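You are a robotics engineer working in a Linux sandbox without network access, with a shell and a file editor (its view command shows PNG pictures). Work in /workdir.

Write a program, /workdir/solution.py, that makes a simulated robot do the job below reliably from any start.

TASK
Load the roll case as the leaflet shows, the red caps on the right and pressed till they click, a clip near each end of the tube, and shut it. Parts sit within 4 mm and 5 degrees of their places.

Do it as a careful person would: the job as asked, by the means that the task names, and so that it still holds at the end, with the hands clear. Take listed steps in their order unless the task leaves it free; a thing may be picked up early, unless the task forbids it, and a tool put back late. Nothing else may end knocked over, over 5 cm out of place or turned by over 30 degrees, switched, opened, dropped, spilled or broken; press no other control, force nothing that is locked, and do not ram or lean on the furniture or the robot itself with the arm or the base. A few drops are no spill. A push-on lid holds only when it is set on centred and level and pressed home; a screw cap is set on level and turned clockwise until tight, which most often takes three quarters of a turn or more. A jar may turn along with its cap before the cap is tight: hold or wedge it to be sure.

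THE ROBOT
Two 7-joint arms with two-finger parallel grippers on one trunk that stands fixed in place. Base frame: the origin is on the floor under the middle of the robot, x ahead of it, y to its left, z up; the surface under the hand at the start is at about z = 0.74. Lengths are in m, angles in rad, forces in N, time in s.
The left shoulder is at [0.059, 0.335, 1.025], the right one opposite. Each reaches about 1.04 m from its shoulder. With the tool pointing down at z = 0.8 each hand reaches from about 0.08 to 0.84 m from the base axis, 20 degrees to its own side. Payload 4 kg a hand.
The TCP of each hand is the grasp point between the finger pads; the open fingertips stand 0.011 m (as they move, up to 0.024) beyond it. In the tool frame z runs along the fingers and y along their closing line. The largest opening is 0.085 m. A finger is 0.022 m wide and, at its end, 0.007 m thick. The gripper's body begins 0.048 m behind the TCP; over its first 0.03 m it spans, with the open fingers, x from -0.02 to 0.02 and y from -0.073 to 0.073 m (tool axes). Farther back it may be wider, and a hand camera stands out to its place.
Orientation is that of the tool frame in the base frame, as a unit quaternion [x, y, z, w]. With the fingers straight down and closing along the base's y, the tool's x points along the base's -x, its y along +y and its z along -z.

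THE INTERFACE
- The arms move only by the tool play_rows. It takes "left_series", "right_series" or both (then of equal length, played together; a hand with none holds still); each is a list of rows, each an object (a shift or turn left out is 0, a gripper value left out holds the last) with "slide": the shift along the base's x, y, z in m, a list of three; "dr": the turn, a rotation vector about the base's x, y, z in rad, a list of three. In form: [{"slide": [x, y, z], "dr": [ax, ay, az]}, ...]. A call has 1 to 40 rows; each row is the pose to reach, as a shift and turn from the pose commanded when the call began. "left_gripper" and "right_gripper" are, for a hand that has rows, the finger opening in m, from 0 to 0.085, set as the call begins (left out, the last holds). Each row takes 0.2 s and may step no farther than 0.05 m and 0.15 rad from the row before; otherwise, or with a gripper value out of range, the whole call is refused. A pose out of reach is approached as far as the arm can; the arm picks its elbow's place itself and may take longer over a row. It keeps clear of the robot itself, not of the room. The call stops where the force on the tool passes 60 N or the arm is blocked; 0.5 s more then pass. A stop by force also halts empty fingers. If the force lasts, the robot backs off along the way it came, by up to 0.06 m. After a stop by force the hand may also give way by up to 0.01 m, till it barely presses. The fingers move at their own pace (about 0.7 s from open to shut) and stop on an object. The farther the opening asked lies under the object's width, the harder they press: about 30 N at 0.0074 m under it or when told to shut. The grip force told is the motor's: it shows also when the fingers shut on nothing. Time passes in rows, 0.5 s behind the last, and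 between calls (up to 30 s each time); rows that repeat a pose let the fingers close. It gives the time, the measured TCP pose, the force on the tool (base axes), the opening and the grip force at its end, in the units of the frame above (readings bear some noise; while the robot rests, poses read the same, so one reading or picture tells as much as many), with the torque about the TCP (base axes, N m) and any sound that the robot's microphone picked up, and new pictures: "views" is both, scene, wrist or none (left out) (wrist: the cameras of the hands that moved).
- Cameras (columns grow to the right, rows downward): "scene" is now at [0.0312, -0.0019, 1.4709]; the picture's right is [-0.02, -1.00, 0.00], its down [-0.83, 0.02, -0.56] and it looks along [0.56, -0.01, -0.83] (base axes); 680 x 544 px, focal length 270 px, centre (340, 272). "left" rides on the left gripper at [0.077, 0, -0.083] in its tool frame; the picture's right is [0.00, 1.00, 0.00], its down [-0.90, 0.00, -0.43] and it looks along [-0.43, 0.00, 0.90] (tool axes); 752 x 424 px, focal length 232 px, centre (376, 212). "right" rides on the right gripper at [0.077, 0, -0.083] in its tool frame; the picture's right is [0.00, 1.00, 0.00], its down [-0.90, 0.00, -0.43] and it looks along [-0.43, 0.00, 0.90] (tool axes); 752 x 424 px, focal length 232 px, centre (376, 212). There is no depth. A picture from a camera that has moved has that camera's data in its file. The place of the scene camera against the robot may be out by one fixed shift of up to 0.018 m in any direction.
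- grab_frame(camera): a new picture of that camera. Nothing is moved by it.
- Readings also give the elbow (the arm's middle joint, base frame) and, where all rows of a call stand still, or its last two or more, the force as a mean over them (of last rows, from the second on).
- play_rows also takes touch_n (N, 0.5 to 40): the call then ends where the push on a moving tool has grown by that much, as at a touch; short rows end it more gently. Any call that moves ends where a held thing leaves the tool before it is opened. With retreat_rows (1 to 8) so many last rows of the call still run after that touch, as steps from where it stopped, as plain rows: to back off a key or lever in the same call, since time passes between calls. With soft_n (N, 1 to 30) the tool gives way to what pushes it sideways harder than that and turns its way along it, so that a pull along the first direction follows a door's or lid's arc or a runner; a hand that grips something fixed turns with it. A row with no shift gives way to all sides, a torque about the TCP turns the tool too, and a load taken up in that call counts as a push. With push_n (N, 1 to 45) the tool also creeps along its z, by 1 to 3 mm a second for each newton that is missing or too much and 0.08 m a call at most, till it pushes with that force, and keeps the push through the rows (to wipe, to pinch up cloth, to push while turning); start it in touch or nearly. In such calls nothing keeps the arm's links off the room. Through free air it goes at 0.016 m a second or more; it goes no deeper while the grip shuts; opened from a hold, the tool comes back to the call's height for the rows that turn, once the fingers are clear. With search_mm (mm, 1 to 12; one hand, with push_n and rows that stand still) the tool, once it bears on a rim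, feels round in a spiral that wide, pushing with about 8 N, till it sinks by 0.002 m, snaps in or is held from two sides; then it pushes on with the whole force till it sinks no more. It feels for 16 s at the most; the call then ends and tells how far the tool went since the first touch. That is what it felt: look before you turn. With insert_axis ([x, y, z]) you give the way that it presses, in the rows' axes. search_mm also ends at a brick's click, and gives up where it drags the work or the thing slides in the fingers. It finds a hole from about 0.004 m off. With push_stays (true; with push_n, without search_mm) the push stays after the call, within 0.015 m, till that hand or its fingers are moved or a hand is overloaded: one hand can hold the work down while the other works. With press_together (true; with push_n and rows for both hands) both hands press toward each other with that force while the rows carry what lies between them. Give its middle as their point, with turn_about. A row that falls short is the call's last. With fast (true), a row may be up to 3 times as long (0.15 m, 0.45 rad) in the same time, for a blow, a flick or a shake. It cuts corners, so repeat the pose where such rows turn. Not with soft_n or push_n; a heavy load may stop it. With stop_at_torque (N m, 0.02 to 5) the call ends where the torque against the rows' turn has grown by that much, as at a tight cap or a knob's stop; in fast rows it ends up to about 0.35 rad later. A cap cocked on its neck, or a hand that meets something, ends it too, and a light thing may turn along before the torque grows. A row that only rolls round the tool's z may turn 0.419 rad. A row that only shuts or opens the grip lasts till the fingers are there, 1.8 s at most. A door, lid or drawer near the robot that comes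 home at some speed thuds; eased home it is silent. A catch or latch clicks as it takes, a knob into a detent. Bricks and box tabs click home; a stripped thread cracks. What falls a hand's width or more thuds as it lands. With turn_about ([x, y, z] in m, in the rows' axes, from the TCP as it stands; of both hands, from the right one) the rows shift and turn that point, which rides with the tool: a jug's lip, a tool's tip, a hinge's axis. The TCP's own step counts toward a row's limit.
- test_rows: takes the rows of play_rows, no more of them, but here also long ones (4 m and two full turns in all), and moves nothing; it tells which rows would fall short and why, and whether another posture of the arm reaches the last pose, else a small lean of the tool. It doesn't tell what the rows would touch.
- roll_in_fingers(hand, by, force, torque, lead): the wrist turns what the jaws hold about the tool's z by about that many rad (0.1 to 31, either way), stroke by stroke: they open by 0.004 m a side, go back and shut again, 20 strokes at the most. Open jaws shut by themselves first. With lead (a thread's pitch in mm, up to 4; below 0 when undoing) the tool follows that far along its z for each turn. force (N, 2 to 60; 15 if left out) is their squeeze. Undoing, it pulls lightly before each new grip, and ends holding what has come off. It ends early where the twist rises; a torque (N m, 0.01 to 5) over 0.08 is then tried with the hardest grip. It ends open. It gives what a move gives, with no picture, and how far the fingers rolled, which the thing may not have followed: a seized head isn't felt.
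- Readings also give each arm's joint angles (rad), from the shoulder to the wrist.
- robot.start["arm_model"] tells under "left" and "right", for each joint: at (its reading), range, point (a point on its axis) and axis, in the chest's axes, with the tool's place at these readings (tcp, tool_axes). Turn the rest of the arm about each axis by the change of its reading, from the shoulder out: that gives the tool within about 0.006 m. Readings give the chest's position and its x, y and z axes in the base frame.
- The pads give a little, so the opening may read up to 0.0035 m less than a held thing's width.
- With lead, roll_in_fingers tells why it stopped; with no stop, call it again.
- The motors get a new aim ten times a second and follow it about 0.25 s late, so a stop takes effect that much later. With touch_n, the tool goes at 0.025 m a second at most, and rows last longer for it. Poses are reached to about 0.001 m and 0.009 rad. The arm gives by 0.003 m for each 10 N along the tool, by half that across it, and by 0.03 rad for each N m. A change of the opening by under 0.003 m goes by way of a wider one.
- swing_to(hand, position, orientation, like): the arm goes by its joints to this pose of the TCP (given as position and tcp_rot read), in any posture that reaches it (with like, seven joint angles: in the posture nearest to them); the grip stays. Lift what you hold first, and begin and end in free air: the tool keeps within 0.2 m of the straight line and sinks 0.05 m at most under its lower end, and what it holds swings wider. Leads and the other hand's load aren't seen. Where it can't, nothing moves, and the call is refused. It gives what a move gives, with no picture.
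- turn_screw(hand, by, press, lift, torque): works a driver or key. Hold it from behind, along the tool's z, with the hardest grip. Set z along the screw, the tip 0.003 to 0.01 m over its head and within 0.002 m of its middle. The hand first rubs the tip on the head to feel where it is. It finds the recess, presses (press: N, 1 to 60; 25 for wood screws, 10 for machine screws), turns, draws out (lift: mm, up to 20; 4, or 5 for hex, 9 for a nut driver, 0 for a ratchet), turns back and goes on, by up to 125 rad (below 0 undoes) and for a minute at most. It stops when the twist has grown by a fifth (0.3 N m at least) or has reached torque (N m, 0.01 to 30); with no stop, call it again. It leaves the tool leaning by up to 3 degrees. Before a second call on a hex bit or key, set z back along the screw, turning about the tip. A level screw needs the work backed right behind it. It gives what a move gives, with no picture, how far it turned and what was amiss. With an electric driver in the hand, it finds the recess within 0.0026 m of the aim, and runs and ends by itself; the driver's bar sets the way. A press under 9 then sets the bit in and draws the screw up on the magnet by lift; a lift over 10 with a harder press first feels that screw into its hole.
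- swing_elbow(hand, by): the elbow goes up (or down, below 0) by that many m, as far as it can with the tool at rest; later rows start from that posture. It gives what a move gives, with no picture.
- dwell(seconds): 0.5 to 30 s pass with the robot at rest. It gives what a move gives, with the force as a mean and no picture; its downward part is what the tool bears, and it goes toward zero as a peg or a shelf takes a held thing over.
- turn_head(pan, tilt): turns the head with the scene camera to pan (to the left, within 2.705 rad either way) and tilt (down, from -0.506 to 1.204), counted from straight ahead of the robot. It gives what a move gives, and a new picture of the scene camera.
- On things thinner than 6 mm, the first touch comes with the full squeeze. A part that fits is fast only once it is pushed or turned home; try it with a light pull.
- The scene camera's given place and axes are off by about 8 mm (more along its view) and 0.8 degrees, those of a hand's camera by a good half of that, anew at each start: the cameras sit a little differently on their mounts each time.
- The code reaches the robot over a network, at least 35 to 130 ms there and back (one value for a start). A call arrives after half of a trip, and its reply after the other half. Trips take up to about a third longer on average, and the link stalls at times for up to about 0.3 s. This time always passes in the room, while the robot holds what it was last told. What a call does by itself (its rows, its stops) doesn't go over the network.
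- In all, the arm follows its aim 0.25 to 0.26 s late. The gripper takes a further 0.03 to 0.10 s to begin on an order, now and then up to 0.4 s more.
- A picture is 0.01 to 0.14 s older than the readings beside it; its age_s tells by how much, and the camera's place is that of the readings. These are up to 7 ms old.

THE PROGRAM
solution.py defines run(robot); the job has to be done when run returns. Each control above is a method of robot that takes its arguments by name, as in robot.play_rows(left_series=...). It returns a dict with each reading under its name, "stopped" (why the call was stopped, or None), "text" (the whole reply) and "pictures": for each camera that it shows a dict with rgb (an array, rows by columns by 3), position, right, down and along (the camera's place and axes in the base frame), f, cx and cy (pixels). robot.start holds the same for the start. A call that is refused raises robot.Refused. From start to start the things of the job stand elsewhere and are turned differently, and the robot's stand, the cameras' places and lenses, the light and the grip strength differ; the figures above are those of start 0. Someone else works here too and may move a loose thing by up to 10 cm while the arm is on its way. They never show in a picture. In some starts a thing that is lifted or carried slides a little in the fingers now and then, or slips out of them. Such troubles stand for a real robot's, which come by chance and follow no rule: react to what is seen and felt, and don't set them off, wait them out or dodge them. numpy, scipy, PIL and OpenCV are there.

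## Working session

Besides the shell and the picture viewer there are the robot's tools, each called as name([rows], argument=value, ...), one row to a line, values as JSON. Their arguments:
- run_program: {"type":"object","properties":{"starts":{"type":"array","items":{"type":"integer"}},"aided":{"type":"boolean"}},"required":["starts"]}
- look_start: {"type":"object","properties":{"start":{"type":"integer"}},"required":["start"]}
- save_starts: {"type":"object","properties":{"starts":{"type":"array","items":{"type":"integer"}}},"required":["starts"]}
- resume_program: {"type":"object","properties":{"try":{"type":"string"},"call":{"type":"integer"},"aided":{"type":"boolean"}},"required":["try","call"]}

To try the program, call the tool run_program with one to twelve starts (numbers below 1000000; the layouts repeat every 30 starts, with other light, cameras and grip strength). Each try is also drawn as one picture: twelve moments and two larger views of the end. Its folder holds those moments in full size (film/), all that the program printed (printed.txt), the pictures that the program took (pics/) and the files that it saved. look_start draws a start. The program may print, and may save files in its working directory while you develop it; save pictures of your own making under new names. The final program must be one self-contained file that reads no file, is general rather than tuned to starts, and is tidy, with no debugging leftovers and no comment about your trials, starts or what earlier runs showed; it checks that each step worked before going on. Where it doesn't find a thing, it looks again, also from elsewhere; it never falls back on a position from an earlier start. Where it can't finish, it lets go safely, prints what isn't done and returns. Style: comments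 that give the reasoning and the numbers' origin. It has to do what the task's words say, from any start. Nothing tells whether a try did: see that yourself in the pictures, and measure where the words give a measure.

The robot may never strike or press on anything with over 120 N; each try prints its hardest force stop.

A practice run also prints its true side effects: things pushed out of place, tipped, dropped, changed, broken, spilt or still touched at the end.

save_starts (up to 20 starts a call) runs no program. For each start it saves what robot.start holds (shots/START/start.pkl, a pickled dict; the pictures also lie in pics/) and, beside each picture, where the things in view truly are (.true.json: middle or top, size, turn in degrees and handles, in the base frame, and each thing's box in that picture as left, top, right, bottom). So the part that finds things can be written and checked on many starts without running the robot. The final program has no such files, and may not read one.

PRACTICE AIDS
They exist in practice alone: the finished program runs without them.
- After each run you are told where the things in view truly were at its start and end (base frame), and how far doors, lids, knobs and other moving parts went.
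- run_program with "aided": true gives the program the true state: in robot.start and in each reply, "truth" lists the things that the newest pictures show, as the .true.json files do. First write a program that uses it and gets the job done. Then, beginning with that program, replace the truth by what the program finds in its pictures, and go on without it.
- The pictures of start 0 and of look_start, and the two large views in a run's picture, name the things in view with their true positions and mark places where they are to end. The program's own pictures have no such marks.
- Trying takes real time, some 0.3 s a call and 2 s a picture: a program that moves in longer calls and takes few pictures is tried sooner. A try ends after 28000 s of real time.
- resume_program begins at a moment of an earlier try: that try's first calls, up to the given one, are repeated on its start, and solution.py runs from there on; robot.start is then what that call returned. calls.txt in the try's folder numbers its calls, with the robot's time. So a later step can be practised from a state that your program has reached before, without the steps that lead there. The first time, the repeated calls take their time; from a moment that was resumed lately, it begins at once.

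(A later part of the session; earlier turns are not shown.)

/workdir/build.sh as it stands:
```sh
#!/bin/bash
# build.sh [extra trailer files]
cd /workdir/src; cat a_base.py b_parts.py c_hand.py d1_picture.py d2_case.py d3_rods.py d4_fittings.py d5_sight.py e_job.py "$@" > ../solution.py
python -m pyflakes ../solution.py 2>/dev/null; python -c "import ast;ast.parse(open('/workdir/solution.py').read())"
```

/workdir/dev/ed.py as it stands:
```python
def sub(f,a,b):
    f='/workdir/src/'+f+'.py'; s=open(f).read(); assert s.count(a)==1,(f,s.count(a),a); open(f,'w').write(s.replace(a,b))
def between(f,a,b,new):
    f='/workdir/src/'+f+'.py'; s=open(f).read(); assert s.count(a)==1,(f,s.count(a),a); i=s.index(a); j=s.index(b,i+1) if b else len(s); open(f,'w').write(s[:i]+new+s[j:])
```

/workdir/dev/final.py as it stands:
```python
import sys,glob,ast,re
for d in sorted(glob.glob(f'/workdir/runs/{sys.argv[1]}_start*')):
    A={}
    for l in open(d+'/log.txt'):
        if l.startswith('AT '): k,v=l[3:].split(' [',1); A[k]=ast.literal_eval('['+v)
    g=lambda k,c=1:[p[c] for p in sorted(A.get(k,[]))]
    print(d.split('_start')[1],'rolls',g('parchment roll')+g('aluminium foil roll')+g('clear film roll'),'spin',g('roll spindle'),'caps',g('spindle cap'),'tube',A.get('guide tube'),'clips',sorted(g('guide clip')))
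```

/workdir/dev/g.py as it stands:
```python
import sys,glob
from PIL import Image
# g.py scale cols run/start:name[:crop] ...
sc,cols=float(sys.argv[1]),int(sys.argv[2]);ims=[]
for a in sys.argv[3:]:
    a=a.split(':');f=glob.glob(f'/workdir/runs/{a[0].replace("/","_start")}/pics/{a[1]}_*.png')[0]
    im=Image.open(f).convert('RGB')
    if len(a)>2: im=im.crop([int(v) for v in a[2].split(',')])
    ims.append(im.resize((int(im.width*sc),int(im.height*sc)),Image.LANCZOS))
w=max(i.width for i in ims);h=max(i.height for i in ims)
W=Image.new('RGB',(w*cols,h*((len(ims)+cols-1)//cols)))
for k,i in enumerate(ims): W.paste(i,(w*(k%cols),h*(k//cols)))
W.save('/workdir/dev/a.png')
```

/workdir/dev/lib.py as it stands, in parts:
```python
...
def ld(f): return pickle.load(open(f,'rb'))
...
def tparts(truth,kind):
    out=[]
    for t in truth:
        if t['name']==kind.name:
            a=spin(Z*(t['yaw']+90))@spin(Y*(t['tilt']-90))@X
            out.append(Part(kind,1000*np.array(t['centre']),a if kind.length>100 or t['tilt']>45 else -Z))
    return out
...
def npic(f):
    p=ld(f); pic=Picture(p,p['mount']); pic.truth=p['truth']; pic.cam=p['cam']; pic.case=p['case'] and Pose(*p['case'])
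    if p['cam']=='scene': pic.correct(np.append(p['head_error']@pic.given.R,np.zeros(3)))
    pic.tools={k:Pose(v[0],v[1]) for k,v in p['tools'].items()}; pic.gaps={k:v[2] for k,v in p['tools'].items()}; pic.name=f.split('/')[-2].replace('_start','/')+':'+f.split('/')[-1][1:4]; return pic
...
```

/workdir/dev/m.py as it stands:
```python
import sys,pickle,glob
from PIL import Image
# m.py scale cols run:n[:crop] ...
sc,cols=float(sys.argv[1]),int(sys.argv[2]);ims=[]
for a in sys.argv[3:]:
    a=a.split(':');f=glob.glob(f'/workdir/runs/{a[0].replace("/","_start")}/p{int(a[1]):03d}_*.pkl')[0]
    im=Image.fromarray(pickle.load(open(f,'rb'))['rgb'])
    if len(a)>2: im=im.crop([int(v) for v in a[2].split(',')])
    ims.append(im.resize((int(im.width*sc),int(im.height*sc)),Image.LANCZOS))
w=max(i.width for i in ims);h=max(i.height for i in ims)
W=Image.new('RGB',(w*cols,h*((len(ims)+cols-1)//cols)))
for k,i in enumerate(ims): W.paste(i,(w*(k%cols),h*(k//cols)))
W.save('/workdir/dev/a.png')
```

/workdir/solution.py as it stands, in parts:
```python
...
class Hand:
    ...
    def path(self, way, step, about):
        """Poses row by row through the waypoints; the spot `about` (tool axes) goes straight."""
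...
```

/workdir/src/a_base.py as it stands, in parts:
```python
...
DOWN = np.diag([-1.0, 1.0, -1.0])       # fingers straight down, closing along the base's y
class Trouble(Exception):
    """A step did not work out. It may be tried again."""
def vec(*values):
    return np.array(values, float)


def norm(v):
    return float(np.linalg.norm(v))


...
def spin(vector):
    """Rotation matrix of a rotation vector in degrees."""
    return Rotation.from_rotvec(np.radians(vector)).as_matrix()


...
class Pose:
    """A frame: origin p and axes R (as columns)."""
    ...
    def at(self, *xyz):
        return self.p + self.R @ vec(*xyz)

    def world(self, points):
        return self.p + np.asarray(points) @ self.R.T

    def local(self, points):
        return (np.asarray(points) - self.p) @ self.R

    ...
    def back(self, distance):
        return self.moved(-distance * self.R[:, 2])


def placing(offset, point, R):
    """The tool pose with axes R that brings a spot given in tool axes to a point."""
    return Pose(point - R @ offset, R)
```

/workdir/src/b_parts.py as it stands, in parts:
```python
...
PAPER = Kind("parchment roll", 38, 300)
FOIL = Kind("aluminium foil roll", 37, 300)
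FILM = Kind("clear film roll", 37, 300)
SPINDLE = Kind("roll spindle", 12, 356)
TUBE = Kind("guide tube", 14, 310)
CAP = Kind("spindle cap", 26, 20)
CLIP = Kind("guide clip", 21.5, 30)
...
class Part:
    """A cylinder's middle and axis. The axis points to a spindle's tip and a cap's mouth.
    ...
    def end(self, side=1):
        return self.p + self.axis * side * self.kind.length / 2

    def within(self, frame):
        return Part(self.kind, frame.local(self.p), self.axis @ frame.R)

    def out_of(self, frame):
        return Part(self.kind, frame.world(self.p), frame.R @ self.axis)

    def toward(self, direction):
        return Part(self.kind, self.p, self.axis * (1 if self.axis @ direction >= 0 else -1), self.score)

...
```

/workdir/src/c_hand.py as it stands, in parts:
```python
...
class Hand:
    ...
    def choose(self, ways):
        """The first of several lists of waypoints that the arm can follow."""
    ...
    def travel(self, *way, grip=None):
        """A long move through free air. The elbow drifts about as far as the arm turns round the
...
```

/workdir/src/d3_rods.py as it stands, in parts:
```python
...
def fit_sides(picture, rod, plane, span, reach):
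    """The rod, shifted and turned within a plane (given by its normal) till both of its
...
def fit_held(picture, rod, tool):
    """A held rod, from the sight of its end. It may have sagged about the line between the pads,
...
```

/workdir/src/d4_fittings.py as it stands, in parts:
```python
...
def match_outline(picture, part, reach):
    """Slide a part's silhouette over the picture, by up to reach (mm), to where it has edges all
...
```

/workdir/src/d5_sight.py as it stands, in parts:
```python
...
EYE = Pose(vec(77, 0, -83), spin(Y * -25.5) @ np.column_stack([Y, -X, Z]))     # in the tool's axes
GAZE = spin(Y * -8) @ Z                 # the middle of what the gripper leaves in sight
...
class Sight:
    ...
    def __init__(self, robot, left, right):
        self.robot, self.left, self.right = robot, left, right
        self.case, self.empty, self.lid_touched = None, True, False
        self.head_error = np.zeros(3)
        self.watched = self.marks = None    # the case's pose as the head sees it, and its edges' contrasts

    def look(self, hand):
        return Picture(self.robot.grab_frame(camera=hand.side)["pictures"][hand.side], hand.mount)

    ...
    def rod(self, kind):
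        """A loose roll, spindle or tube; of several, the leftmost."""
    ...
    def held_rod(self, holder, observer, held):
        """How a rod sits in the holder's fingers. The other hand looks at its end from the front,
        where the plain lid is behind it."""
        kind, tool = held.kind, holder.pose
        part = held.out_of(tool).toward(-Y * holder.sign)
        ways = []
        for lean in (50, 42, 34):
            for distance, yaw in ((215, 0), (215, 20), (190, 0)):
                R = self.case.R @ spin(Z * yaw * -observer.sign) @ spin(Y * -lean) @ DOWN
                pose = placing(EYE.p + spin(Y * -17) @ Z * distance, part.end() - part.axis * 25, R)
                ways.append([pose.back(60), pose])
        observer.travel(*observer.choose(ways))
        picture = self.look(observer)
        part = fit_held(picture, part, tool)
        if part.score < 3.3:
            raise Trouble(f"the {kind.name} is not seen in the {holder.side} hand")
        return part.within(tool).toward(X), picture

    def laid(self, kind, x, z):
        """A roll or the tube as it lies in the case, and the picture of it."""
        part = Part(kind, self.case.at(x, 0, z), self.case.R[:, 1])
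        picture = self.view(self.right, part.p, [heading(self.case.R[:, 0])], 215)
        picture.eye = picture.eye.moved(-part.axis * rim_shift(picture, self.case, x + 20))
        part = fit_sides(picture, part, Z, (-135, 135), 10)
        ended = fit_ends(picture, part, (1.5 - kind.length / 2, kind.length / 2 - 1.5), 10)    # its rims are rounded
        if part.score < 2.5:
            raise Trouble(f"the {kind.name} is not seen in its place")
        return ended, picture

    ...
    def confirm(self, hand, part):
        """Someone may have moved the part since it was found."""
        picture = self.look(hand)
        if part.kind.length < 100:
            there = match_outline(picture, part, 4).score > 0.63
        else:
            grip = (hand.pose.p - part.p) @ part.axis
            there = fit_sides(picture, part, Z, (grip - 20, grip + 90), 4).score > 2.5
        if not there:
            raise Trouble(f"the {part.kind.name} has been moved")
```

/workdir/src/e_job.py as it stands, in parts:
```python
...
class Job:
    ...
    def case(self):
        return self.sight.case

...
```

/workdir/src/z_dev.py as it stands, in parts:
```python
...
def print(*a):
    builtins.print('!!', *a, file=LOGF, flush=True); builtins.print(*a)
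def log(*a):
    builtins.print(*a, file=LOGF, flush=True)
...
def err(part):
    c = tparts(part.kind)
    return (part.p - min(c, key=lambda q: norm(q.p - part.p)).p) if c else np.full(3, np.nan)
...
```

View /workdir/dev/a.png

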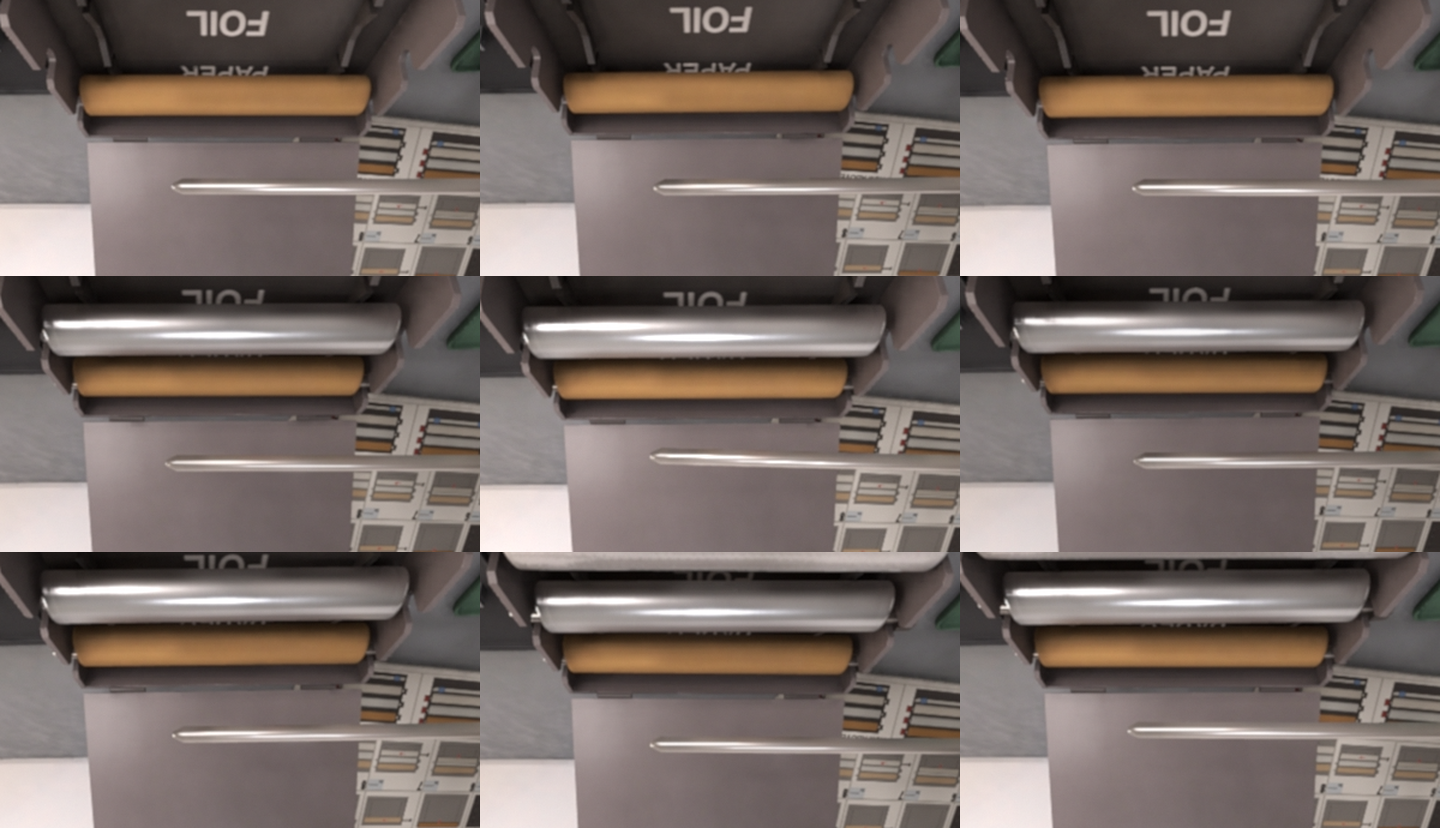

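```bash
cd /workdir && cat src/z_dev.py; ./build.sh z_dev.py; c=60,0,700,250; python dev/g.py 1.1 2 049/422:1255:$c 049/422:1260:$c 049/422:1264:$c 049/422:1240:$c; ls dev/t4*.py; grep -l held_rod dev/*.py; grep -l fit_held dev/*.py
```

```text
# ======== development only
import pickle, builtins, sys, traceback
LOGF = open('log.txt', 'w')
ST = {'n': 0, 'all': [], 'job': None}
np.set_printoptions(precision=1, suppress=True, linewidth=200)
def print(*a):
    builtins.print('!!', *a, file=LOGF, flush=True); builtins.print(*a)
def log(*a):
    builtins.print(*a, file=LOGF, flush=True)
def tparts(kind):
    out = []
    for t in ST['all']:
        if t['name'] == kind.name:
            a = spin(Z * (t['yaw'] + 90)) @ spin(Y * (t['tilt'] - 90)) @ X
            out.append(Part(kind, 1000 * np.array(t['centre']), a if kind.length > 100 or t['tilt'] > 45 else -Z))
    return out
def err(part):
    c = tparts(part.kind)
    return (part.p - min(c, key=lambda q: norm(q.p - part.p)).p) if c else np.full(3, np.nan)
class Spy:
    def __init__(self, robot):
        self.r, self.start, self.Refused, self.calls = robot, robot.start, robot.Refused, 0
    def __getattr__(self, name):
        def call(**k):
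            self.calls += 1
            try:
                reply = getattr(self.r, name)(**k)
            except self.Refused as e:
                log('REFUSED', name, str(e)[:200]); raise
            job = ST['job']
            if reply.get('truth'): ST['all'] = reply['truth']
            if name in ('grab_frame', 'turn_head'):
                cam = k.get('camera', 'scene'); ST['n'] += 1
                f = sys._getframe(1); names = []
                while f and len(names) < 5: names.append(f.f_code.co_name); f = f.f_back
                tag = [n for n in names if n not in ('look', 'view', 'overviews', 'case_moved')][0].replace('_', '')
                p = dict(reply['pictures'][cam]); p.update(truth=reply.get('truth') or [], cam=cam, tag=tag, case=job.case and (job.case.p, job.case.R),
                    tools={h.side: (h.pose.p, h.pose.R, h.gap) for h in (job.left, job.right)}, head_error=job.sight.head_error,
                    mount={'left': job.left.mount, 'right': job.right.mount, 'scene': np.zeros(6)}[cam])
                pickle.dump(p, open(f"p{ST['n']:03d}_{cam}_{tag}.pkl", 'wb')); log(f"  pic {ST['n']} {cam} {tag}")
            elif name == 'test_rows':
                for s in ('left', 'right'):
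                    if reply.get(s + " hand would fall short"): log('   test', s, reply[s + " hand would fall short"][:140])
            else:
                s = k.get('hand') or ('left' if 'left_series' in k else 'right'); hand = getattr(job, s)
                P = Pose(1000 * np.array(reply[s + '_position']), Rotation.from_quat(reply[s + '_tcp_rot']).as_matrix())
                ex = [l[:150] for l in reply['text'].split('\n') if not l.startswith(('time_s', 'left_', 'right_', 'chest', 'head pan')) and 'joints allow' not in l]
                near = ''
                if hand.trail and reply.get('truth'):
                    c = [(norm((P.local(1000 * np.array(t['centre'])) - [0, 0, 15]) * [0.1, 1, 1]), i, t) for i, t in enumerate(reply['truth']) if 'tray' not in t['name'] and 'case' not in t['name']]
                    if c: t = min(c)[2]; near = f" HOLD {t['name'][-8:]} {P.local(1000 * np.array(t['centre']))} t{t['tilt']}"
                log(f"{s[0]} #{self.calls} {name if name != 'play_rows' else ''} {reply['time_s']:.1f} {P.p.round()} F{reply[s + '_ft_force']} g{1000 * reply[s + '_finger_gap']:.1f} q{np.round(reply[s + '_joint angles'], 1).tolist()} s{Hand(self.r, s, reply).swivel()[0]:.0f}{near}", *ex)
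            return reply
        return call
def wrap(cls, name, after=None, before=False):
    old = getattr(cls, name)
    def new(self, *a, **k):
        if before: log('STEP', name, *[getattr(x, 'name', getattr(x, 'side', x)) for x in a], '#', ST['spy'].calls)
        r = old(self, *a, **k)
        if after: after(self, r, *a)
        return r
    new.__name__ = name
    setattr(cls, name, new)
def a_survey(s, r):
    t = [t for t in ST['all'] if t['name'] == 'roll case']
    log('SEE case', s.case.p, round(heading(s.case.R[:, 0]), 2), t and (t[0]['centre'], t[0]['yaw'] + 90), s.left.mount, s.right.mount, s.head_error)
wrap(Sight, 'survey', a_survey)
def tclips(t): return [round(float((c.p - t.p) @ t.axis), 1) for c in tparts(CLIP) if norm(np.cross(c.p - t.p, t.axis)) < 8]
_clip_places, _bears_clip = clip_places, bears_clip
def clip_places(p, t):
    r = _clip_places(p, t); log('SEE clips', np.round(r, 1), 'true', tclips(t)); return r
def bears_clip(p, t):
    r = _bears_clip(p, t); log('SEE bears', r, 'true', tclips(t)); return r
_fit_case = fit_case
def fit_case(p, g, reach, turn, marks=None):
    r = _fit_case(p, g, reach, turn, marks); log('SEE fitcase', reach, g.local(r[0].p)[:2], round(heading((g.R.T @ r[0].R)[:, 0]), 2), round(float(r[1]), 3)); return r
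wrap(Sight, 'rod', lambda s, r, kind: log('SEE rod', kind.name, r[1].p, 'err', err(r[1]), round(r[1].score, 1)))
wrap(Sight, 'held_rod', lambda s, r, h, o, held: log('SEE held', held.kind.name, held.p, r[0].p, 'tilt', round(math.degrees(r[0].axis[2]), 1), 'err', err(r[0].out_of(h.pose)) @ h.pose.R))
wrap(Sight, 'laid', lambda s, r, kind, x, z: log('SEE laid', kind.name, s.case.local(r[0].p), 'err', err(r[0]) @ s.case.R, round(r[0].score, 1)))
wrap(Sight, 'fitting', lambda s, r, h, kind: log('SEE fitting', kind.name, r[0].p, r[0].axis, 'err', err(r[0]), round(r[0].score, 2)))
for n in ('lay_roll', 'thread_spindle', 'push_spindle', 'press_cap', 'centre_rolls', 'fit_tube', 'fit_clip', 'lay_tube', 'place_clips', 'shut_lid', 'withdraw'):
    wrap(Job, n, before=True)
_init = Job.__init__
def init(self, robot):
    _init(self, robot); ST['job'] = self
Job.__init__ = init
_run = run
def run(robot):
    ST['spy'] = Spy(robot)
    try:
        _run(ST['spy'])
    except Exception:
        print(traceback.format_exc()[-700:])
    for k in (PAPER, FOIL, FILM, SPINDLE, CAP, TUBE, CLIP):
        if ST['all'] and ST['job'].case: log('AT', k.name, [ST['job'].case.local(q.p).round(1).tolist() for q in tparts(k)])
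dev/t4.py
dev/t40.py
dev/t41.py
dev/t42.py
dev/t43.py
dev/t44.py
dev/t45.py
dev/t46.py
dev/t47.py
dev/t48.py
dev/t49.py
dev/solution_tidy_0545.py
dev/solution_tidy_0545.py
dev/t34.py
dev/t40.py
```

View /workdir/dev/a.png

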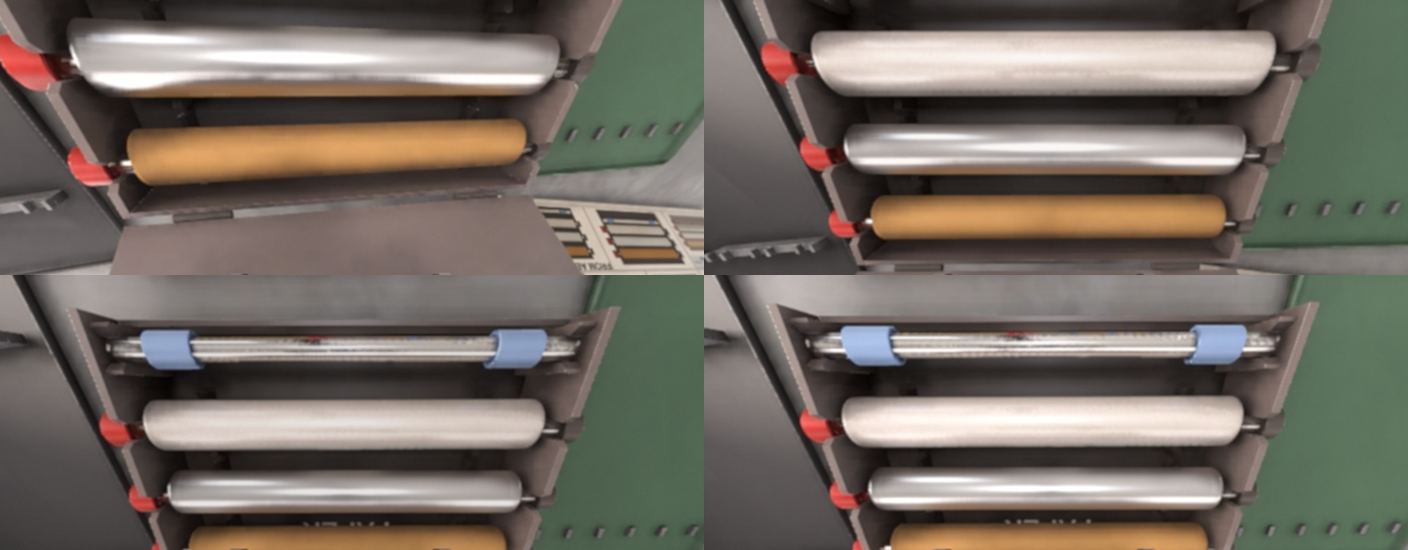

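run_program(starts=[415,422,416], aided=true)

```text
start 415: the program ran to its end; ended at 1784 s after 1439 calls; force stops 0; side effects: none; picture: runs/050_start415/film.png
truly, at the start (base frame, m): roll case middle [0.517, -0.044, 0.774], turned -90.0 degrees; clear film roll middle [0.418, 0.3, 0.762], turned -86.0 degrees; aluminium foil roll middle [0.422, 0.23, 0.762], turned -86.0 degrees; parchment roll middle [0.414, 0.369, 0.763], turned -86.0 degrees; roll spindle middle [0.439, -0.27, 0.764], turned -89.0 degrees; roll spindle middle [0.439, -0.318, 0.764], turned -89.0 degrees; roll spindle middle [0.44, -0.366, 0.764], turned -89.0 degrees; guide tube middle [0.441, -0.414, 0.764], turned -89.0 degrees; guide clip middle [0.252, 0.134, 0.755], turned -176.0 degrees; guide clip middle [0.317, 0.039, 0.759], turned -89.0 degrees; spindle cap middle [0.318, -0.011, 0.754], turned 91.0 degrees; spindle cap middle [0.318, -0.059, 0.754], turned 91.0 degrees; spindle cap middle [0.267, -0.185, 0.75], turned 52.0 degrees; roll case lid middle [0.676, -0.043, 0.917], turned to 112.0 degrees (shut 0.0, open 112.0); spindle tray middle [0.44, -0.342, 0.752], turned -89.0 degrees; roll tray middle [0.418, 0.3, 0.745], turned -86.0 degrees
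truly, at the end (base frame, m): roll case middle [0.517, -0.045, 0.774], turned -90.0 degrees; clear film roll middle [0.481, -0.045, 0.777], turned 0.0 degrees; aluminium foil roll middle [0.538, -0.046, 0.777], turned 0.0 degrees; parchment roll middle [0.597, -0.044, 0.777], turned 1.0 degrees; roll spindle middle [0.596, -0.043, 0.784], turned -180.0 degrees; roll spindle middle [0.539, -0.043, 0.784], turned -180.0 degrees; roll spindle middle [0.481, -0.044, 0.784], turned -180.0 degrees; guide tube middle [0.428, -0.046, 0.792], turned -180.0 degrees; guide clip middle [0.429, -0.158, 0.791], turned 0.0 degrees; guide clip middle [0.428, 0.068, 0.791], turned 0.0 degrees; spindle cap middle [0.482, -0.217, 0.784], turned 0.0 degrees; spindle cap middle [0.539, -0.216, 0.784], turned 0.0 degrees; spindle cap middle [0.598, -0.216, 0.784], turned 0.0 degrees; red tea towel middle [0.358, -0.752, 0.758]; blue dish cloth middle [0.59, -0.747, 0.759]; spindle tray middle [0.44, -0.344, 0.752], turned -89.0 degrees
truly, parts that move: roll case lid turns from 0 (shut) to 112 (open) degrees: 112 at the start, -0 to 112 on the way, -0 at the end
the roll spindle is not seen in the left hand
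the roll spindle is not seen in the left hand
the spindle cap has been moved

start 422: the program ran to its end; ended at 1573 s after 1260 calls; force stops 0; side effects: none; picture: runs/050_start422/film.png
truly, at the start (base frame, m): roll case middle [0.443, 0.05, 0.774], turned -92.0 degrees; clear film roll middle [0.417, 0.353, 0.762], turned -91.0 degrees; aluminium foil roll middle [0.416, 0.283, 0.762], turned -91.0 degrees; parchment roll middle [0.418, 0.423, 0.763], turned -91.0 degrees; roll spindle middle [0.443, -0.209, 0.764], turned -86.0 degrees; roll spindle middle [0.446, -0.257, 0.764], turned -86.0 degrees; roll spindle middle [0.449, -0.304, 0.764], turned -86.0 degrees; guide tube middle [0.452, -0.352, 0.764], turned -86.0 degrees; guide clip middle [0.255, 0.126, 0.759], turned -90.0 degrees; guide clip middle [0.255, 0.08, 0.759], turned -90.0 degrees; spindle cap middle [0.274, 0.033, 0.754], turned 47.0 degrees; spindle cap middle [0.238, -0.057, 0.754], turned -148.0 degrees; spindle cap middle [0.217, -0.144, 0.75], turned -145.0 degrees; roll tray middle [0.417, 0.353, 0.745], turned -91.0 degrees; spindle tray middle [0.448, -0.28, 0.752], turned -86.0 degrees; roll case lid middle [0.602, 0.045, 0.917], turned to 112.0 degrees (shut 0.0, open 112.0)
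truly, at the end (base frame, m): roll case middle [0.444, 0.047, 0.774], turned -92.0 degrees; clear film roll middle [0.406, 0.049, 0.776], turned -2.0 degrees; aluminium foil roll middle [0.465, 0.045, 0.777], turned -3.0 degrees; parchment roll middle [0.524, 0.043, 0.777], turned -2.0 degrees; roll spindle middle [0.523, 0.044, 0.784], turned 177.0 degrees; roll spindle middle [0.464, 0.047, 0.784], turned 177.0 degrees; guide tube middle [0.355, 0.051, 0.792], turned 177.0 degrees; guide clip middle [0.35, -0.061, 0.791], turned 177.0 degrees; guide clip middle [0.36, 0.163, 0.791], turned -3.0 degrees; spindle cap middle [0.399, -0.123, 0.784], turned -2.0 degrees; spindle cap middle [0.457, -0.126, 0.784], turned 177.0 degrees; spindle cap middle [0.515, -0.128, 0.784], turned 177.0 degrees; red tea towel middle [0.308, -0.702, 0.758]; blue dish cloth middle [0.54, -0.698, 0.759]; roll tray middle [0.417, 0.353, 0.745], turned -91.0 degrees
truly, parts that move: roll case lid turns from 0 (shut) to 112 (open) degrees: 112 at the start, -0 to 112 on the way, -0 at the end

start 416: the program ran to its end; ended at 1416 s after 1105 calls; force stops 0; side effects: none; picture: runs/050_start416/film.png
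truly, at the start (base frame, m): roll case middle [0.572, 0.015, 0.774], turned -81.0 degrees; clear film roll middle [0.529, 0.342, 0.762], turned -86.0 degrees; aluminium foil roll middle [0.534, 0.272, 0.762], turned -86.0 degrees; parchment roll middle [0.524, 0.412, 0.763], turned -86.0 degrees; roll spindle middle [0.481, -0.214, 0.764], turned -90.0 degrees; roll spindle middle [0.481, -0.262, 0.764], turned -90.0 degrees; roll spindle middle [0.481, -0.31, 0.764], turned -90.0 degrees; guide tube middle [0.48, -0.358, 0.764], turned -90.0 degrees; guide clip middle [0.307, 0.2, 0.755], turned 79.0 degrees; guide clip middle [0.355, 0.08, 0.759], turned -90.0 degrees; spindle cap middle [0.365, 0.028, 0.754], turned 71.0 degrees; spindle cap middle [0.355, -0.018, 0.754], turned 90.0 degrees; spindle cap middle [0.397, -0.148, 0.75], turned 92.0 degrees; spindle tray middle [0.481, -0.286, 0.752], turned -90.0 degrees; roll case lid middle [0.728, 0.039, 0.917], turned to 112.0 degrees (shut 0.0, open 112.0); fittings tray middle [0.355, 0.03, 0.745], turned -90.0 degrees
truly, at the end (base frame, m): roll case middle [0.573, 0.013, 0.774], turned -82.0 degrees; clear film roll middle [0.535, 0.007, 0.777], turned 8.0 degrees; aluminium foil roll middle [0.594, 0.016, 0.776], turned 8.0 degrees; parchment roll middle [0.65, 0.025, 0.777], turned 8.0 degrees; roll spindle middle [0.651, 0.025, 0.784], turned -172.0 degrees; roll spindle middle [0.593, 0.017, 0.784], turned -172.0 degrees; roll spindle middle [0.536, 0.009, 0.784], turned -172.0 degrees; guide tube middle [0.484, 0.0, 0.792], turned -172.0 degrees; guide clip middle [0.5, -0.112, 0.791], turned 8.0 degrees; guide clip middle [0.468, 0.114, 0.791], turned 8.0 degrees; spindle cap middle [0.561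, -0.163, 0.784], turned 8.0 degrees; spindle cap middle [0.618, -0.155, 0.784], turned -106.0 degrees; spindle cap middle [0.675, -0.147, 0.784], turned -172.0 degrees; red tea towel middle [0.408, -0.702, 0.758]; blue dish cloth middle [0.64, -0.697, 0.759]; roll tray middle [0.529, 0.342, 0.745], turned -86.0 degrees
truly, parts that move: roll case lid turns from 0 (shut) to 112 (open) degrees: 112 at the start, -0 to 112 on the way, -0 at the end
```

```bash
cd /workdir && cp dev/solution_tidy_0545.py solution.py; cat dev/t40.py | head -30; python dev/final.py 050; grep -n "SEE held\|heldrod\|!!" runs/050_start415/log.txt | cut -c1-170 | head -24
python - <<'E'
import sys; sys.path.insert(0,'/workdir/dev')
from lib import *
fs=sorted(glob.glob('/workdir/runs/050_start416/p*_laid.pkl'))
for f in fs[-4:]:
    p=ld(f); print(f[-22:],[(t['centre'],t['yaw'],t['tilt'],t.get('size')) for t in p['truth'] if 'cap' in t['name']])
print([t for t in p['truth'] if 'cap' in t['name']][0])
E
```

```text
exec(open('/workdir/dev/lib.py').read())
rows=[]
for d in sorted(glob.glob('/workdir/runs/045_start*')+glob.glob('/workdir/runs/03[678]_start*')):
    L=open(d+'/log.txt').read().split('\n')
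    n=None;held=None
    for l in L:
        if 'heldrod' in l: n=int(l.split()[1])
        if l.startswith('SEE bears'):
            pic=npic(glob.glob(f'{d}/p{n:03d}_*.pkl')[0])
            T=tparts(pic.truth,TUBE)
            if not T: continue
            tool=pic.tools['right']
            t=T[0].toward(Y); g=Part(TUBE,t.p,tool.R[:,0]).toward(Y)
            f=fit_held(pic,g,tool)
            if f.score<3.3: continue
            cl=[(c.p-f.p)@f.axis for c in tparts(pic.truth,CLIP) if norm(np.cross(c.p-f.p,f.axis))<12]
            true=any(c>30 for c in cl)
            ss=steps(170); pts=skin(pic,Part(CLIP,f.p,f.axis),ss,70)
            rows.append((pic.name,true,pic.colours(pts),pic.shows(pts)))
pickle.dump(rows,open('/workdir/dev/bears.pkl','wb')); print(len(rows))
415 rolls [0.0, -1.7, -0.4] spin [0.6, 1.3, 1.0] caps [-172.4, -171.7, -172.0] tube [[-89.2, -1.1, 52.0]] clips [-113.1, 112.9]
416 rolls [2.0, 1.0, 0.4] spin [2.2, 2.1, 1.9] caps [-171.6, -171.7, -171.8] tube [[-89.5, 0.7, 52.0]] clips [-112.5, 115.8]
422 rolls [-0.2, -0.9, 0.3] spin [0.3, 1.0, 0.7] caps [-171.8, -172.1, -171.5] tube [[-88.5, -0.0, 52.0]] clips [-112.1, 112.1]
109:  pic 19 right heldrod
110:SEE held parchment roll [ 0.5  0.  12.4] [ 0.2  0.  14.3] tilt 0.3 err [-0.4  0.2 -0.5]
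192:  pic 26 right heldrod
193:SEE held roll spindle [142.9   0.   14.6] [147.6   0.   26.7] tilt 3.6 err [-0.4 -0.5  0.7]
284:  pic 34 right heldrod
285:SEE held aluminium foil roll [-1.3  0.  12.1] [-1.4 -0.  11.4] tilt -0.5 err [ 0.3  0.1 -0.4]
363:  pic 41 right heldrod
364:!! the roll spindle is not seen in the left hand
439:  pic 47 right heldrod
440:!! the roll spindle is not seen in the left hand
516:  pic 53 right heldrod
517:SEE held roll spindle [141.5  -0.   16. ] [146.3   0.   28.6] tilt 3.6 err [ 0.1 -0.4  1.2]
574:  pic 56 right heldrod
575:SEE held roll spindle [146.3   0.   28.6] [144.4   0.   39.5] tilt 7.6 err [-0.2 -0.1  1.4]
668:  pic 64 right heldrod
669:SEE held clear film roll [ 0.6 -0.  14.3] [ 0.8 -0.  14.3] tilt 0.1 err [ 0.4 -0.2  1. ]
749:  pic 71 right heldrod
750:SEE held roll spindle [140.6   0.   13. ] [141.2   0.   14.4] tilt -0.1 err [-4.4  0.3  0.8]
900:!! the spindle cap has been moved
1076:  pic 102 left heldrod
1077:SEE held guide tube [ 0.8 -0.  17. ] [-0.4 -0.  18.6] tilt 1.3 err [-0.   0.2  1. ]
1162:  pic 107 left heldrod
1163:SEE held guide tube [-0.4 -0.  18.6] [-0.7 -0.  19.2] tilt 3.8 err [-0.7 -0.1  2.2]
1194:  pic 108 left heldrod
16/p098_right_laid.pkl [([0.561, -0.163, 0.784], 8.0, 90, [0.026, 0.026, 0.02]), ([0.618, -0.155, 0.784], -143.0, 90, [0.026, 0.026, 0.02]), ([0.675, -0.147, 0.784], -172.0, 90, [0.026, 0.026, 0.02])]
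16/p100_right_laid.pkl [([0.561, -0.163, 0.784], 8.0, 90, [0.026, 0.026, 0.02]), ([0.618, -0.155, 0.784], -143.0, 90, [0.026, 0.026, 0.02]), ([0.675, -0.147, 0.784], -172.0, 90, [0.026, 0.026, 0.02])]
16/p101_right_laid.pkl [([0.561, -0.163, 0.784], 8.0, 90, [0.026, 0.026, 0.02]), ([0.618, -0.155, 0.784], -143.0, 90, [0.026, 0.026, 0.02]), ([0.675, -0.147, 0.784], -172.0, 90, [0.026, 0.026, 0.02])]
16/p102_right_laid.pkl [([0.561, -0.163, 0.784], 8.0, 90, [0.026, 0.026, 0.02]), ([0.618, -0.155, 0.784], -143.0, 90, [0.026, 0.026, 0.02]), ([0.675, -0.147, 0.784], -172.0, 90, [0.026, 0.026, 0.02])]
{'name': 'spindle cap', 'centre': [0.561, -0.163, 0.784], 'size': [0.026, 0.026, 0.02], 'yaw': 8.0, 'tilt': 90, 'foot_top_z': [0.766, 0.802]}
```

```bash
cd /workdir && cat > dev/t50.py <<'E'
exec(open('/workdir/dev/lib.py').read())
from multiprocessing import Pool
def one(f):
    try: pic=npic(f)
    except Exception: return None
    holder='left' if pic.cam=='right' else 'right'; tool=pic.tools[holder]; sign=1 if holder=='left' else -1
    best=None
    for kind in (PAPER,FOIL,FILM,SPINDLE,TUBE):
        for t in tparts(pic.truth,kind):
            d=norm(tool.local(t.p)*[0.1,1,1]-[0,0,15])
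            if d<70 and (best is None or d<best[0]): best=(d,t)
    if not best: return None
    t=best[1]; kind=t.kind; loc=tool.local(t.p)
    ax=(tool.R[:,0])
    g=Part(kind,tool.world(vec(loc[0],0,13)),ax).toward(-Y*sign)
    r=fit_held(pic,g,tool)
    e=(r.p-t.p)@tool.R
    neg=[]
    for dz in (-45,45):
        if abs(loc[2]-13)<15:
            neg.append(fit_held(pic,Part(kind,g.p+tool.R[:,2]*dz*(1.3 if kind.width<20 else 1.8),g.axis),Pose(tool.p+tool.R[:,2]*dz*(1.3 if kind.width<20 else 1.8),tool.R)).score)
    return pic.name,kind.name,r.score,e,neg,f
fs=sorted(glob.glob('/workdir/runs/0[345]*/p*_heldrod.pkl'))
print(len(fs),os.cpu_count())
with Pool(os.cpu_count()) as P: R=[r for r in P.map(one,fs) if r]
pickle.dump(R,open('/workdir/dev/held50.pkl','wb'))
for k in set(r[1] for r in R):
    S=np.array([r[2] for r in R if r[1]==k]); N=np.array([n for r in R if r[1]==k for n in r[4]])
    print(k,len(S),'pos',np.percentile(S,(0,1,5,25,50)),'neg',np.percentile(N,(25,50,75,95,100)))
for r in sorted(R,key=lambda r:r[2])[:25]: print(r[0],r[1],round(r[2],2),r[3],np.round(r[4],1))
print('large errors')
for r in R:
    if abs(r[3][2])>3.5 or abs(r[3][0])>4: print(r[0],r[1],round(r[2],2),r[3])
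E
time OMP_NUM_THREADS=1 timeout 570 python dev/t50.py; python dev/m.py 4 2 050/416:100:60,20,220,200 050/416:98:60,20,220,200
```

```text
1037 2
guide tube 448 pos [1.52 2.88 4.2  5.06 5.83] neg [0.76 1.63 2.83 3.61 5.81]
aluminium foil roll 93 pos [4.36 4.38 4.68 5.8  6.38] neg [0.   1.   2.85 3.38 3.96]
roll spindle 311 pos [2.99 3.16 3.89 4.75 5.4 ] neg [1.71 2.5  2.81 3.16 4.15]
clear film roll 92 pos [5.67 5.7  5.86 6.47 6.95] neg [0.   1.08 3.42 3.91 4.39]
parchment roll 93 pos [4.   4.05 4.13 4.61 4.83] neg [0.   0.55 1.83 2.21 2.7 ]
045/103:182 guide tube 1.52 [-4.18  0.3  14.07] [1.1 3.1]
045/103:181 guide tube 1.54 [-12.06   0.02  12.34] [1.1 2.7]
045/103:180 guide tube 1.6 [15.39 -0.09  0.71] [1.4 2.9]
045/103:167 guide tube 2.63 [-13.2   -0.35   7.92] [1.4 3.3]
046/103:120 guide tube 2.87 [-0.22 -0.22 -0.37] [1.3 5.3]
045/103:166 guide tube 2.89 [-4.84 -0.37  9.2 ] [1.2 3.3]
047/103:094 guide tube 2.97 [-0.8   0.41 -6.02] [1.7 3.6]
050/415:053 roll spindle 2.99 [ 0.01 -0.35  1.39] [1.5 2.3]
050/415:041 roll spindle 3.05 [0.39 0.03 1.21] [1.7 2.3]
050/415:056 roll spindle 3.07 [ 0.2  -0.14  0.84] []
050/415:026 roll spindle 3.15 [-0.08 -0.49 -0.06] [1.6 2.5]
050/415:047 roll spindle 3.2 [0.16 0.16 1.05] [1.7 2.5]
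047/103:108 guide tube 3.45 [0.56 0.46 1.4 ] [1.5 3.4]
050/415:071 roll spindle 3.51 [0.23 0.34 0.68] [1.7 2.5]
036/79:041 roll spindle 3.53 [ 0.77 -0.06  1.24] [1.2 2.4]
045/206:056 roll spindle 3.54 [-2.97 -0.08  0.59] [1.5 2.8]
046/272:026 roll spindle 3.57 [ 0.93  0.17 -0.46] [1.4 2.1]
037/95:026 roll spindle 3.6 [-0.44 -0.29 -1.29] [1.3 2.5]
036/85:093 guide tube 3.68 [0.63 0.17 0.48] [0.6 2.4]
038/108:046 roll spindle 3.7 [-0.03 -0.27  1.23] [1.6 3. ]
036/70:059 roll spindle 3.8 [-0.45  0.25  0.39] [1.5 2.5]
046/257:026 roll spindle 3.81 [-1.28  0.28  0.86] [1.2 2.1]
050/416:044 roll spindle 3.85 [0.01 0.34 1.19] [1.3 2.9]
046/234:059 roll spindle 3.85 [ 0.09 -0.04  0.33] [1.2 2.6]
036/75:087 guide tube 3.86 [-0.86  0.11  2.31] [0.9 2.1]
large errors
035/71:093 guide tube 5.63 [-0.46 -0.3  -6.73]
045/103:097 guide tube 5.38 [ 0.07  0.04 -4.35]
045/103:144 guide tube 4.58 [-0.3  -0.48 -5.75]
045/103:154 guide tube 4.95 [-10.59   0.15   0.28]
045/103:166 guide tube 2.89 [-4.84 -0.37  9.2 ]
045/103:167 guide tube 2.63 [-13.2   -0.35   7.92]
045/103:180 guide tube 1.6 [15.39 -0.09  0.71]
045/103:181 guide tube 1.54 [-12.06   0.02  12.34]
045/103:182 guide tube 1.52 [-4.18  0.3  14.07]
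045/107:094 guide tube 5.35 [ 0.9   0.09 -7.06]
046/103:111 guide tube 4.82 [-0.19 -0.18 -5.15]
046/103:130 guide tube 5.24 [ 0.6   0.05 -6.59]
046/103:152 guide tube 5.19 [14.81  0.12 -4.48]
047/103:082 guide tube 3.87 [-0.57  0.08 -5.59]
047/103:094 guide tube 2.97 [-0.8   0.41 -6.02]
real	7m33.201s
user	14m13.697s
sys	0m12.633s
```

View /workdir/dev/a.png

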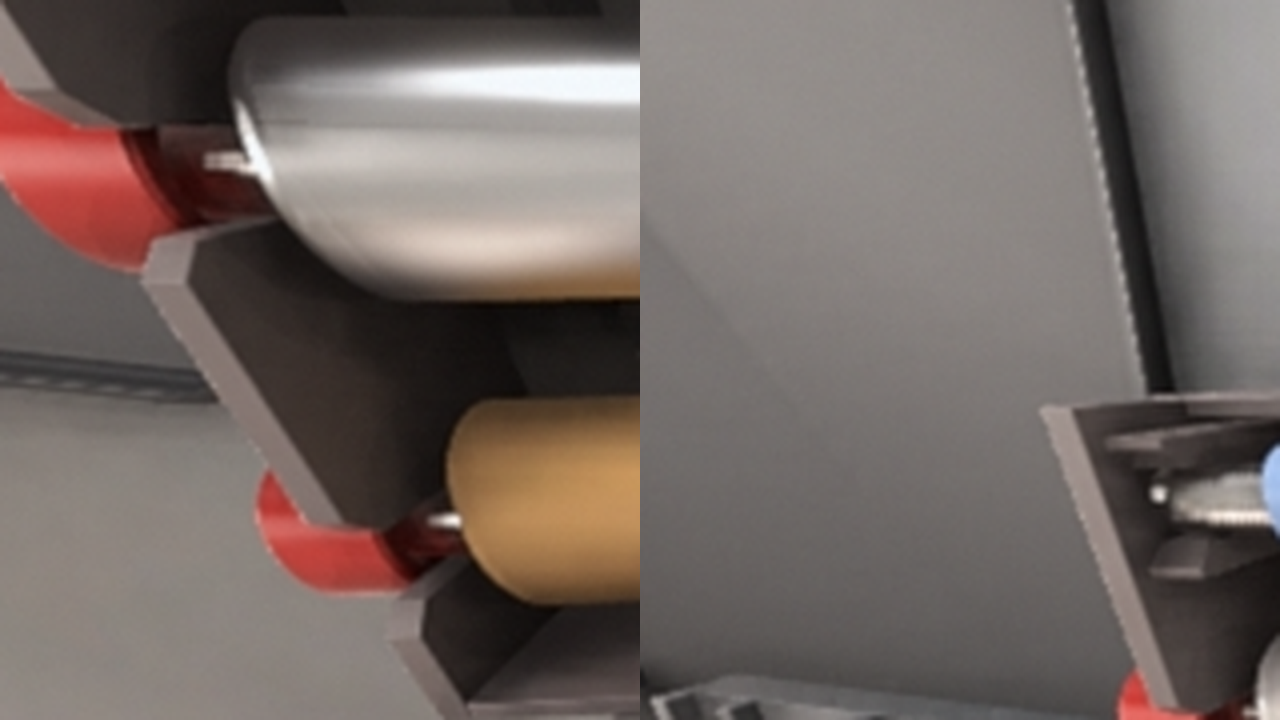

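```bash
cd /workdir && cat > dev/t51.py <<'E'
exec(open('/workdir/dev/lib.py').read())
from multiprocessing import Pool
def one(f):
    pic=npic(f); tool=pic.tools[pic.cam]; out=[]
    if 'confirm' in f:
        tip=tool.at(0,0,45); best=None
        for kind in (PAPER,FOIL,FILM,SPINDLE,TUBE,CAP,CLIP):
            for t in tparts(pic.truth,kind):
                d=norm(np.cross(t.p-tip,t.axis)) if kind.length>100 else norm(t.p-tip)
                if d<22 and (best is None or d<best[0]): best=(d,t)
        if not best: return []
        t=best[1]
        if t.kind.length<100: return [('confirm '+t.kind.name,match_outline(pic,t,4).score,pic.name)]
        t=t.toward(tool.R[:,0]); grip=(tool.p-t.p)@t.axis
        return [('confirm '+t.kind.name,fit_sides(pic,t,Z,(grip-20,grip+90),4).score,pic.name)]
    c=pic.case; target=pic.eye.p+ tool.R@GAZE*215; best=None
    for kind in (PAPER,FOIL,FILM,TUBE):
        for t in tparts(pic.truth,kind):
            d=norm(t.p-target)
            if d<25 and (best is None or d<best[0]): best=(d,t)
    if not best: return []
    t=best[1]
    return [('laid '+t.kind.name,fit_sides(pic,Part(t.kind,t.p,c.R[:,1]),Z,(-135,135),10).score,pic.name)]
fs=sorted(glob.glob('/workdir/runs/0[45]*/p*_confirm.pkl')+glob.glob('/workdir/runs/0[45]*/p*_laid.pkl')+glob.glob('/workdir/runs/03[5-9]*/p*_confirm.pkl')+glob.glob('/workdir/runs/03[5-9]*/p*_laid.pkl'))
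with Pool(2) as P: R=sum(P.map(one,fs),[])
for k in sorted(set(r[0] for r in R)):
    S=sorted((r[1],r[2]) for r in R if r[0]==k)
    print(k,len(S),'median %.2f'%S[len(S)//2][0],[(round(float(s),2),n) for s,n in S[:4]])
E
time OMP_NUM_THREADS=1 timeout 570 python dev/t51.py; grep -h "^!!" runs/04[5-7]_*/log.txt runs/050*/log.txt runs/03[5-7]*/log.txt | sort | uniq -c | sort -rn | head -20; grep -B12 "cap has been moved" runs/050_start415/log.txt | cut -c1-150 | grep "SEE\|pic"
```

```text
confirm aluminium foil roll 82 median 3.77 [(2.73, '035/76:033'), (2.89, '045/292:033'), (2.9, '036/77:033'), (2.91, '038/109:038')]
confirm clear film roll 82 median 5.35 [(4.59, '035/76:048'), (4.71, '046/234:048'), (4.81, '036/70:051'), (4.89, '047/119:048')]
confirm guide clip 162 median 1.15 [(0.88, '035/70:086'), (0.91, '046/112:086'), (0.91, '037/97:092'), (0.92, '045/254:086')]
confirm guide tube 88 median 4.45 [(3.84, '045/211:081'), (3.95, '037/94:081'), (4.01, '047/125:086'), (4.04, '035/64:084')]
confirm parchment roll 87 median 4.54 [(3.45, '046/234:018'), (3.5, '035/76:018'), (3.64, '045/292:018'), (3.76, '050/416:018')]
confirm roll spindle 251 median 5.38 [(3.53, '047/123:055'), (3.73, '036/82:055'), (3.93, '046/307:055'), (4.08, '046/112:055')]
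confirm spindle cap 255 median 0.96 [(0.6, '045/241:069'), (0.76, '036/84:063'), (0.79, '045/303:077'), (0.8, '035/69:075')]
laid aluminium foil roll 289 median 4.15 [(3.22, '038/105:114'), (3.22, '035/76:098'), (3.26, '038/102:114'), (3.28, '045/292:043')]
laid clear film roll 295 median 5.46 [(4.9, '045/211:101'), (4.9, '045/211:104'), (4.92, '035/69:110'), (5.07, '045/211:107')]
laid guide tube 168 median 4.54 [(3.89, '035/90:103'), (3.93, '035/90:105'), (3.99, '035/90:109'), (4.03, '035/90:107')]
laid parchment roll 285 median 3.98 [(3.16, '045/303:102'), (3.19, '035/69:105'), (3.21, '045/211:108'), (3.26, '035/69:102')]
     51 !! no guide clip is in sight
      9 !! the guide tube is not seen in the right hand
      7 !! no guide tube is in sight
      5 !! the spindle cap has been moved
      5 !! Not done: put the clips on the tube and lay it in; set the clips' places; centre the rolls; shut the lid
      4 !! a clip is not seen on the tube
      3 !! the fingers missed the guide clip
      3 !! the clip is not on the tube
      2 !! the tube did not go down into its pockets
      2 !! the spindle did not slide through the roll
      2 !! the roll spindle is not seen in the left hand
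      2 !! the fingers met something above the spindle cap
      2 !! the fingers met something above the guide clip
      2 !! Not done: set the clips' places; centre the rolls; shut the lid
      1 !! the fingers missed the spindle cap
      1 !! the case has been moved
      1 !! the cap did not click
  pic 82 right fittingnear
  pic 83 right fittingnear
SEE fitting spindle cap [318.2 -59.1 754.8] [-0. -0. -1.] err [ 0.2 -0.1  0.8] 1.03
  pic 84 right confirm
real	0m49.953s
user	0m46.620s
sys	0m31.285s
```

```bash
cd /workdir && python - <<'E'
import sys; sys.path.insert(0,'dev')
from ed import *
between('d5_sight','''        """How a rod sits in the holder's fingers.''','    def laid(','''        """How a rod sits in the holder's fingers. The other hand looks at its end from the front,
        where the plain lid is behind it. In a soft picture bright metal hardly stands out from
        the lid: such a faint sight counts once one from elsewhere agrees with it."""
        kind, tool = held.kind, holder.pose
        part = held.out_of(tool).toward(-Y * holder.sign)
        ways, ends = [], []
        for lean in (50, 42, 34):
            for distance, yaw in ((215, 0), (215, 20), (190, 0)):
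                R = self.case.R @ spin(Z * yaw * -observer.sign) @ spin(Y * -lean) @ DOWN
                pose = placing(EYE.p + spin(Y * -17) @ Z * distance, part.end() - part.axis * 25, R)
                ways.append([pose.back(60), pose])
        for _ in range(3):
            way = observer.choose(ways)
            ways.remove(way)
            observer.travel(*way)
            picture = self.look(observer)
            fit = fit_held(picture, part, tool)
            if fit.score > 3.3 or fit.score > 2.3 and any(norm(fit.end() - end) < 3 for end in ends):
                return fit.within(tool).toward(X), picture
            ends.append(fit.end())
        raise Trouble(f"the {kind.name} is not seen in the {holder.side} hand")

''')
between('d5_sight','''        """Someone may have moved the part since it was found."""''',None,'''        """Someone may have moved the part since it was found. One that was missed here, and has
        since been found in the same place again, is only hard to see from this close."""
        if any(norm(part.p - place) < 4 for place in self.missed):
            return
        picture = self.look(hand)
        if part.kind.length < 100:
            there = match_outline(picture, part, 4).score > 0.63
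        else:
            grip = (hand.pose.p - part.p) @ part.axis
            there = fit_sides(picture, part, Z, (grip - 20, grip + 90), 4).score > 2.5
        if not there:
            self.missed.append(part.p)
            raise Trouble(f"the {part.kind.name} has been moved")
''')
sub('d5_sight',"""        self.head_error = np.zeros(3)
""","""        self.head_error = np.zeros(3)
        self.missed = []                    # places where a last look before the grip saw no part
""")
E
grep -A40 "cap has been moved" runs/050_start415/log.txt | grep "SEE fitting" | cut -c1-150
cat > src/z_look.py <<'E'


# force the extra looks at held rods
_fit_held = fit_held
CNT = {'n': 0}
def fit_held(p, rod, tool):
    r = _fit_held(p, rod, tool); CNT['n'] += 1
    log('SEE fitheld', rod.kind.name, round(r.score, 2), 'end', tool.local(r.end()), 'err', err(r) @ tool.R)
    if CNT['n'] % 3: r.score = min(r.score, 2.0)
    else: r.score = min(r.score, 3.0)
    return r
E
./build.sh z_dev.py z_look.py
```

```text
SEE fitting spindle cap [ 313.4 -104.7  753.1] [-0. -0. -1.] err [ 0.4 -0.7 -0.9] 1.07
```

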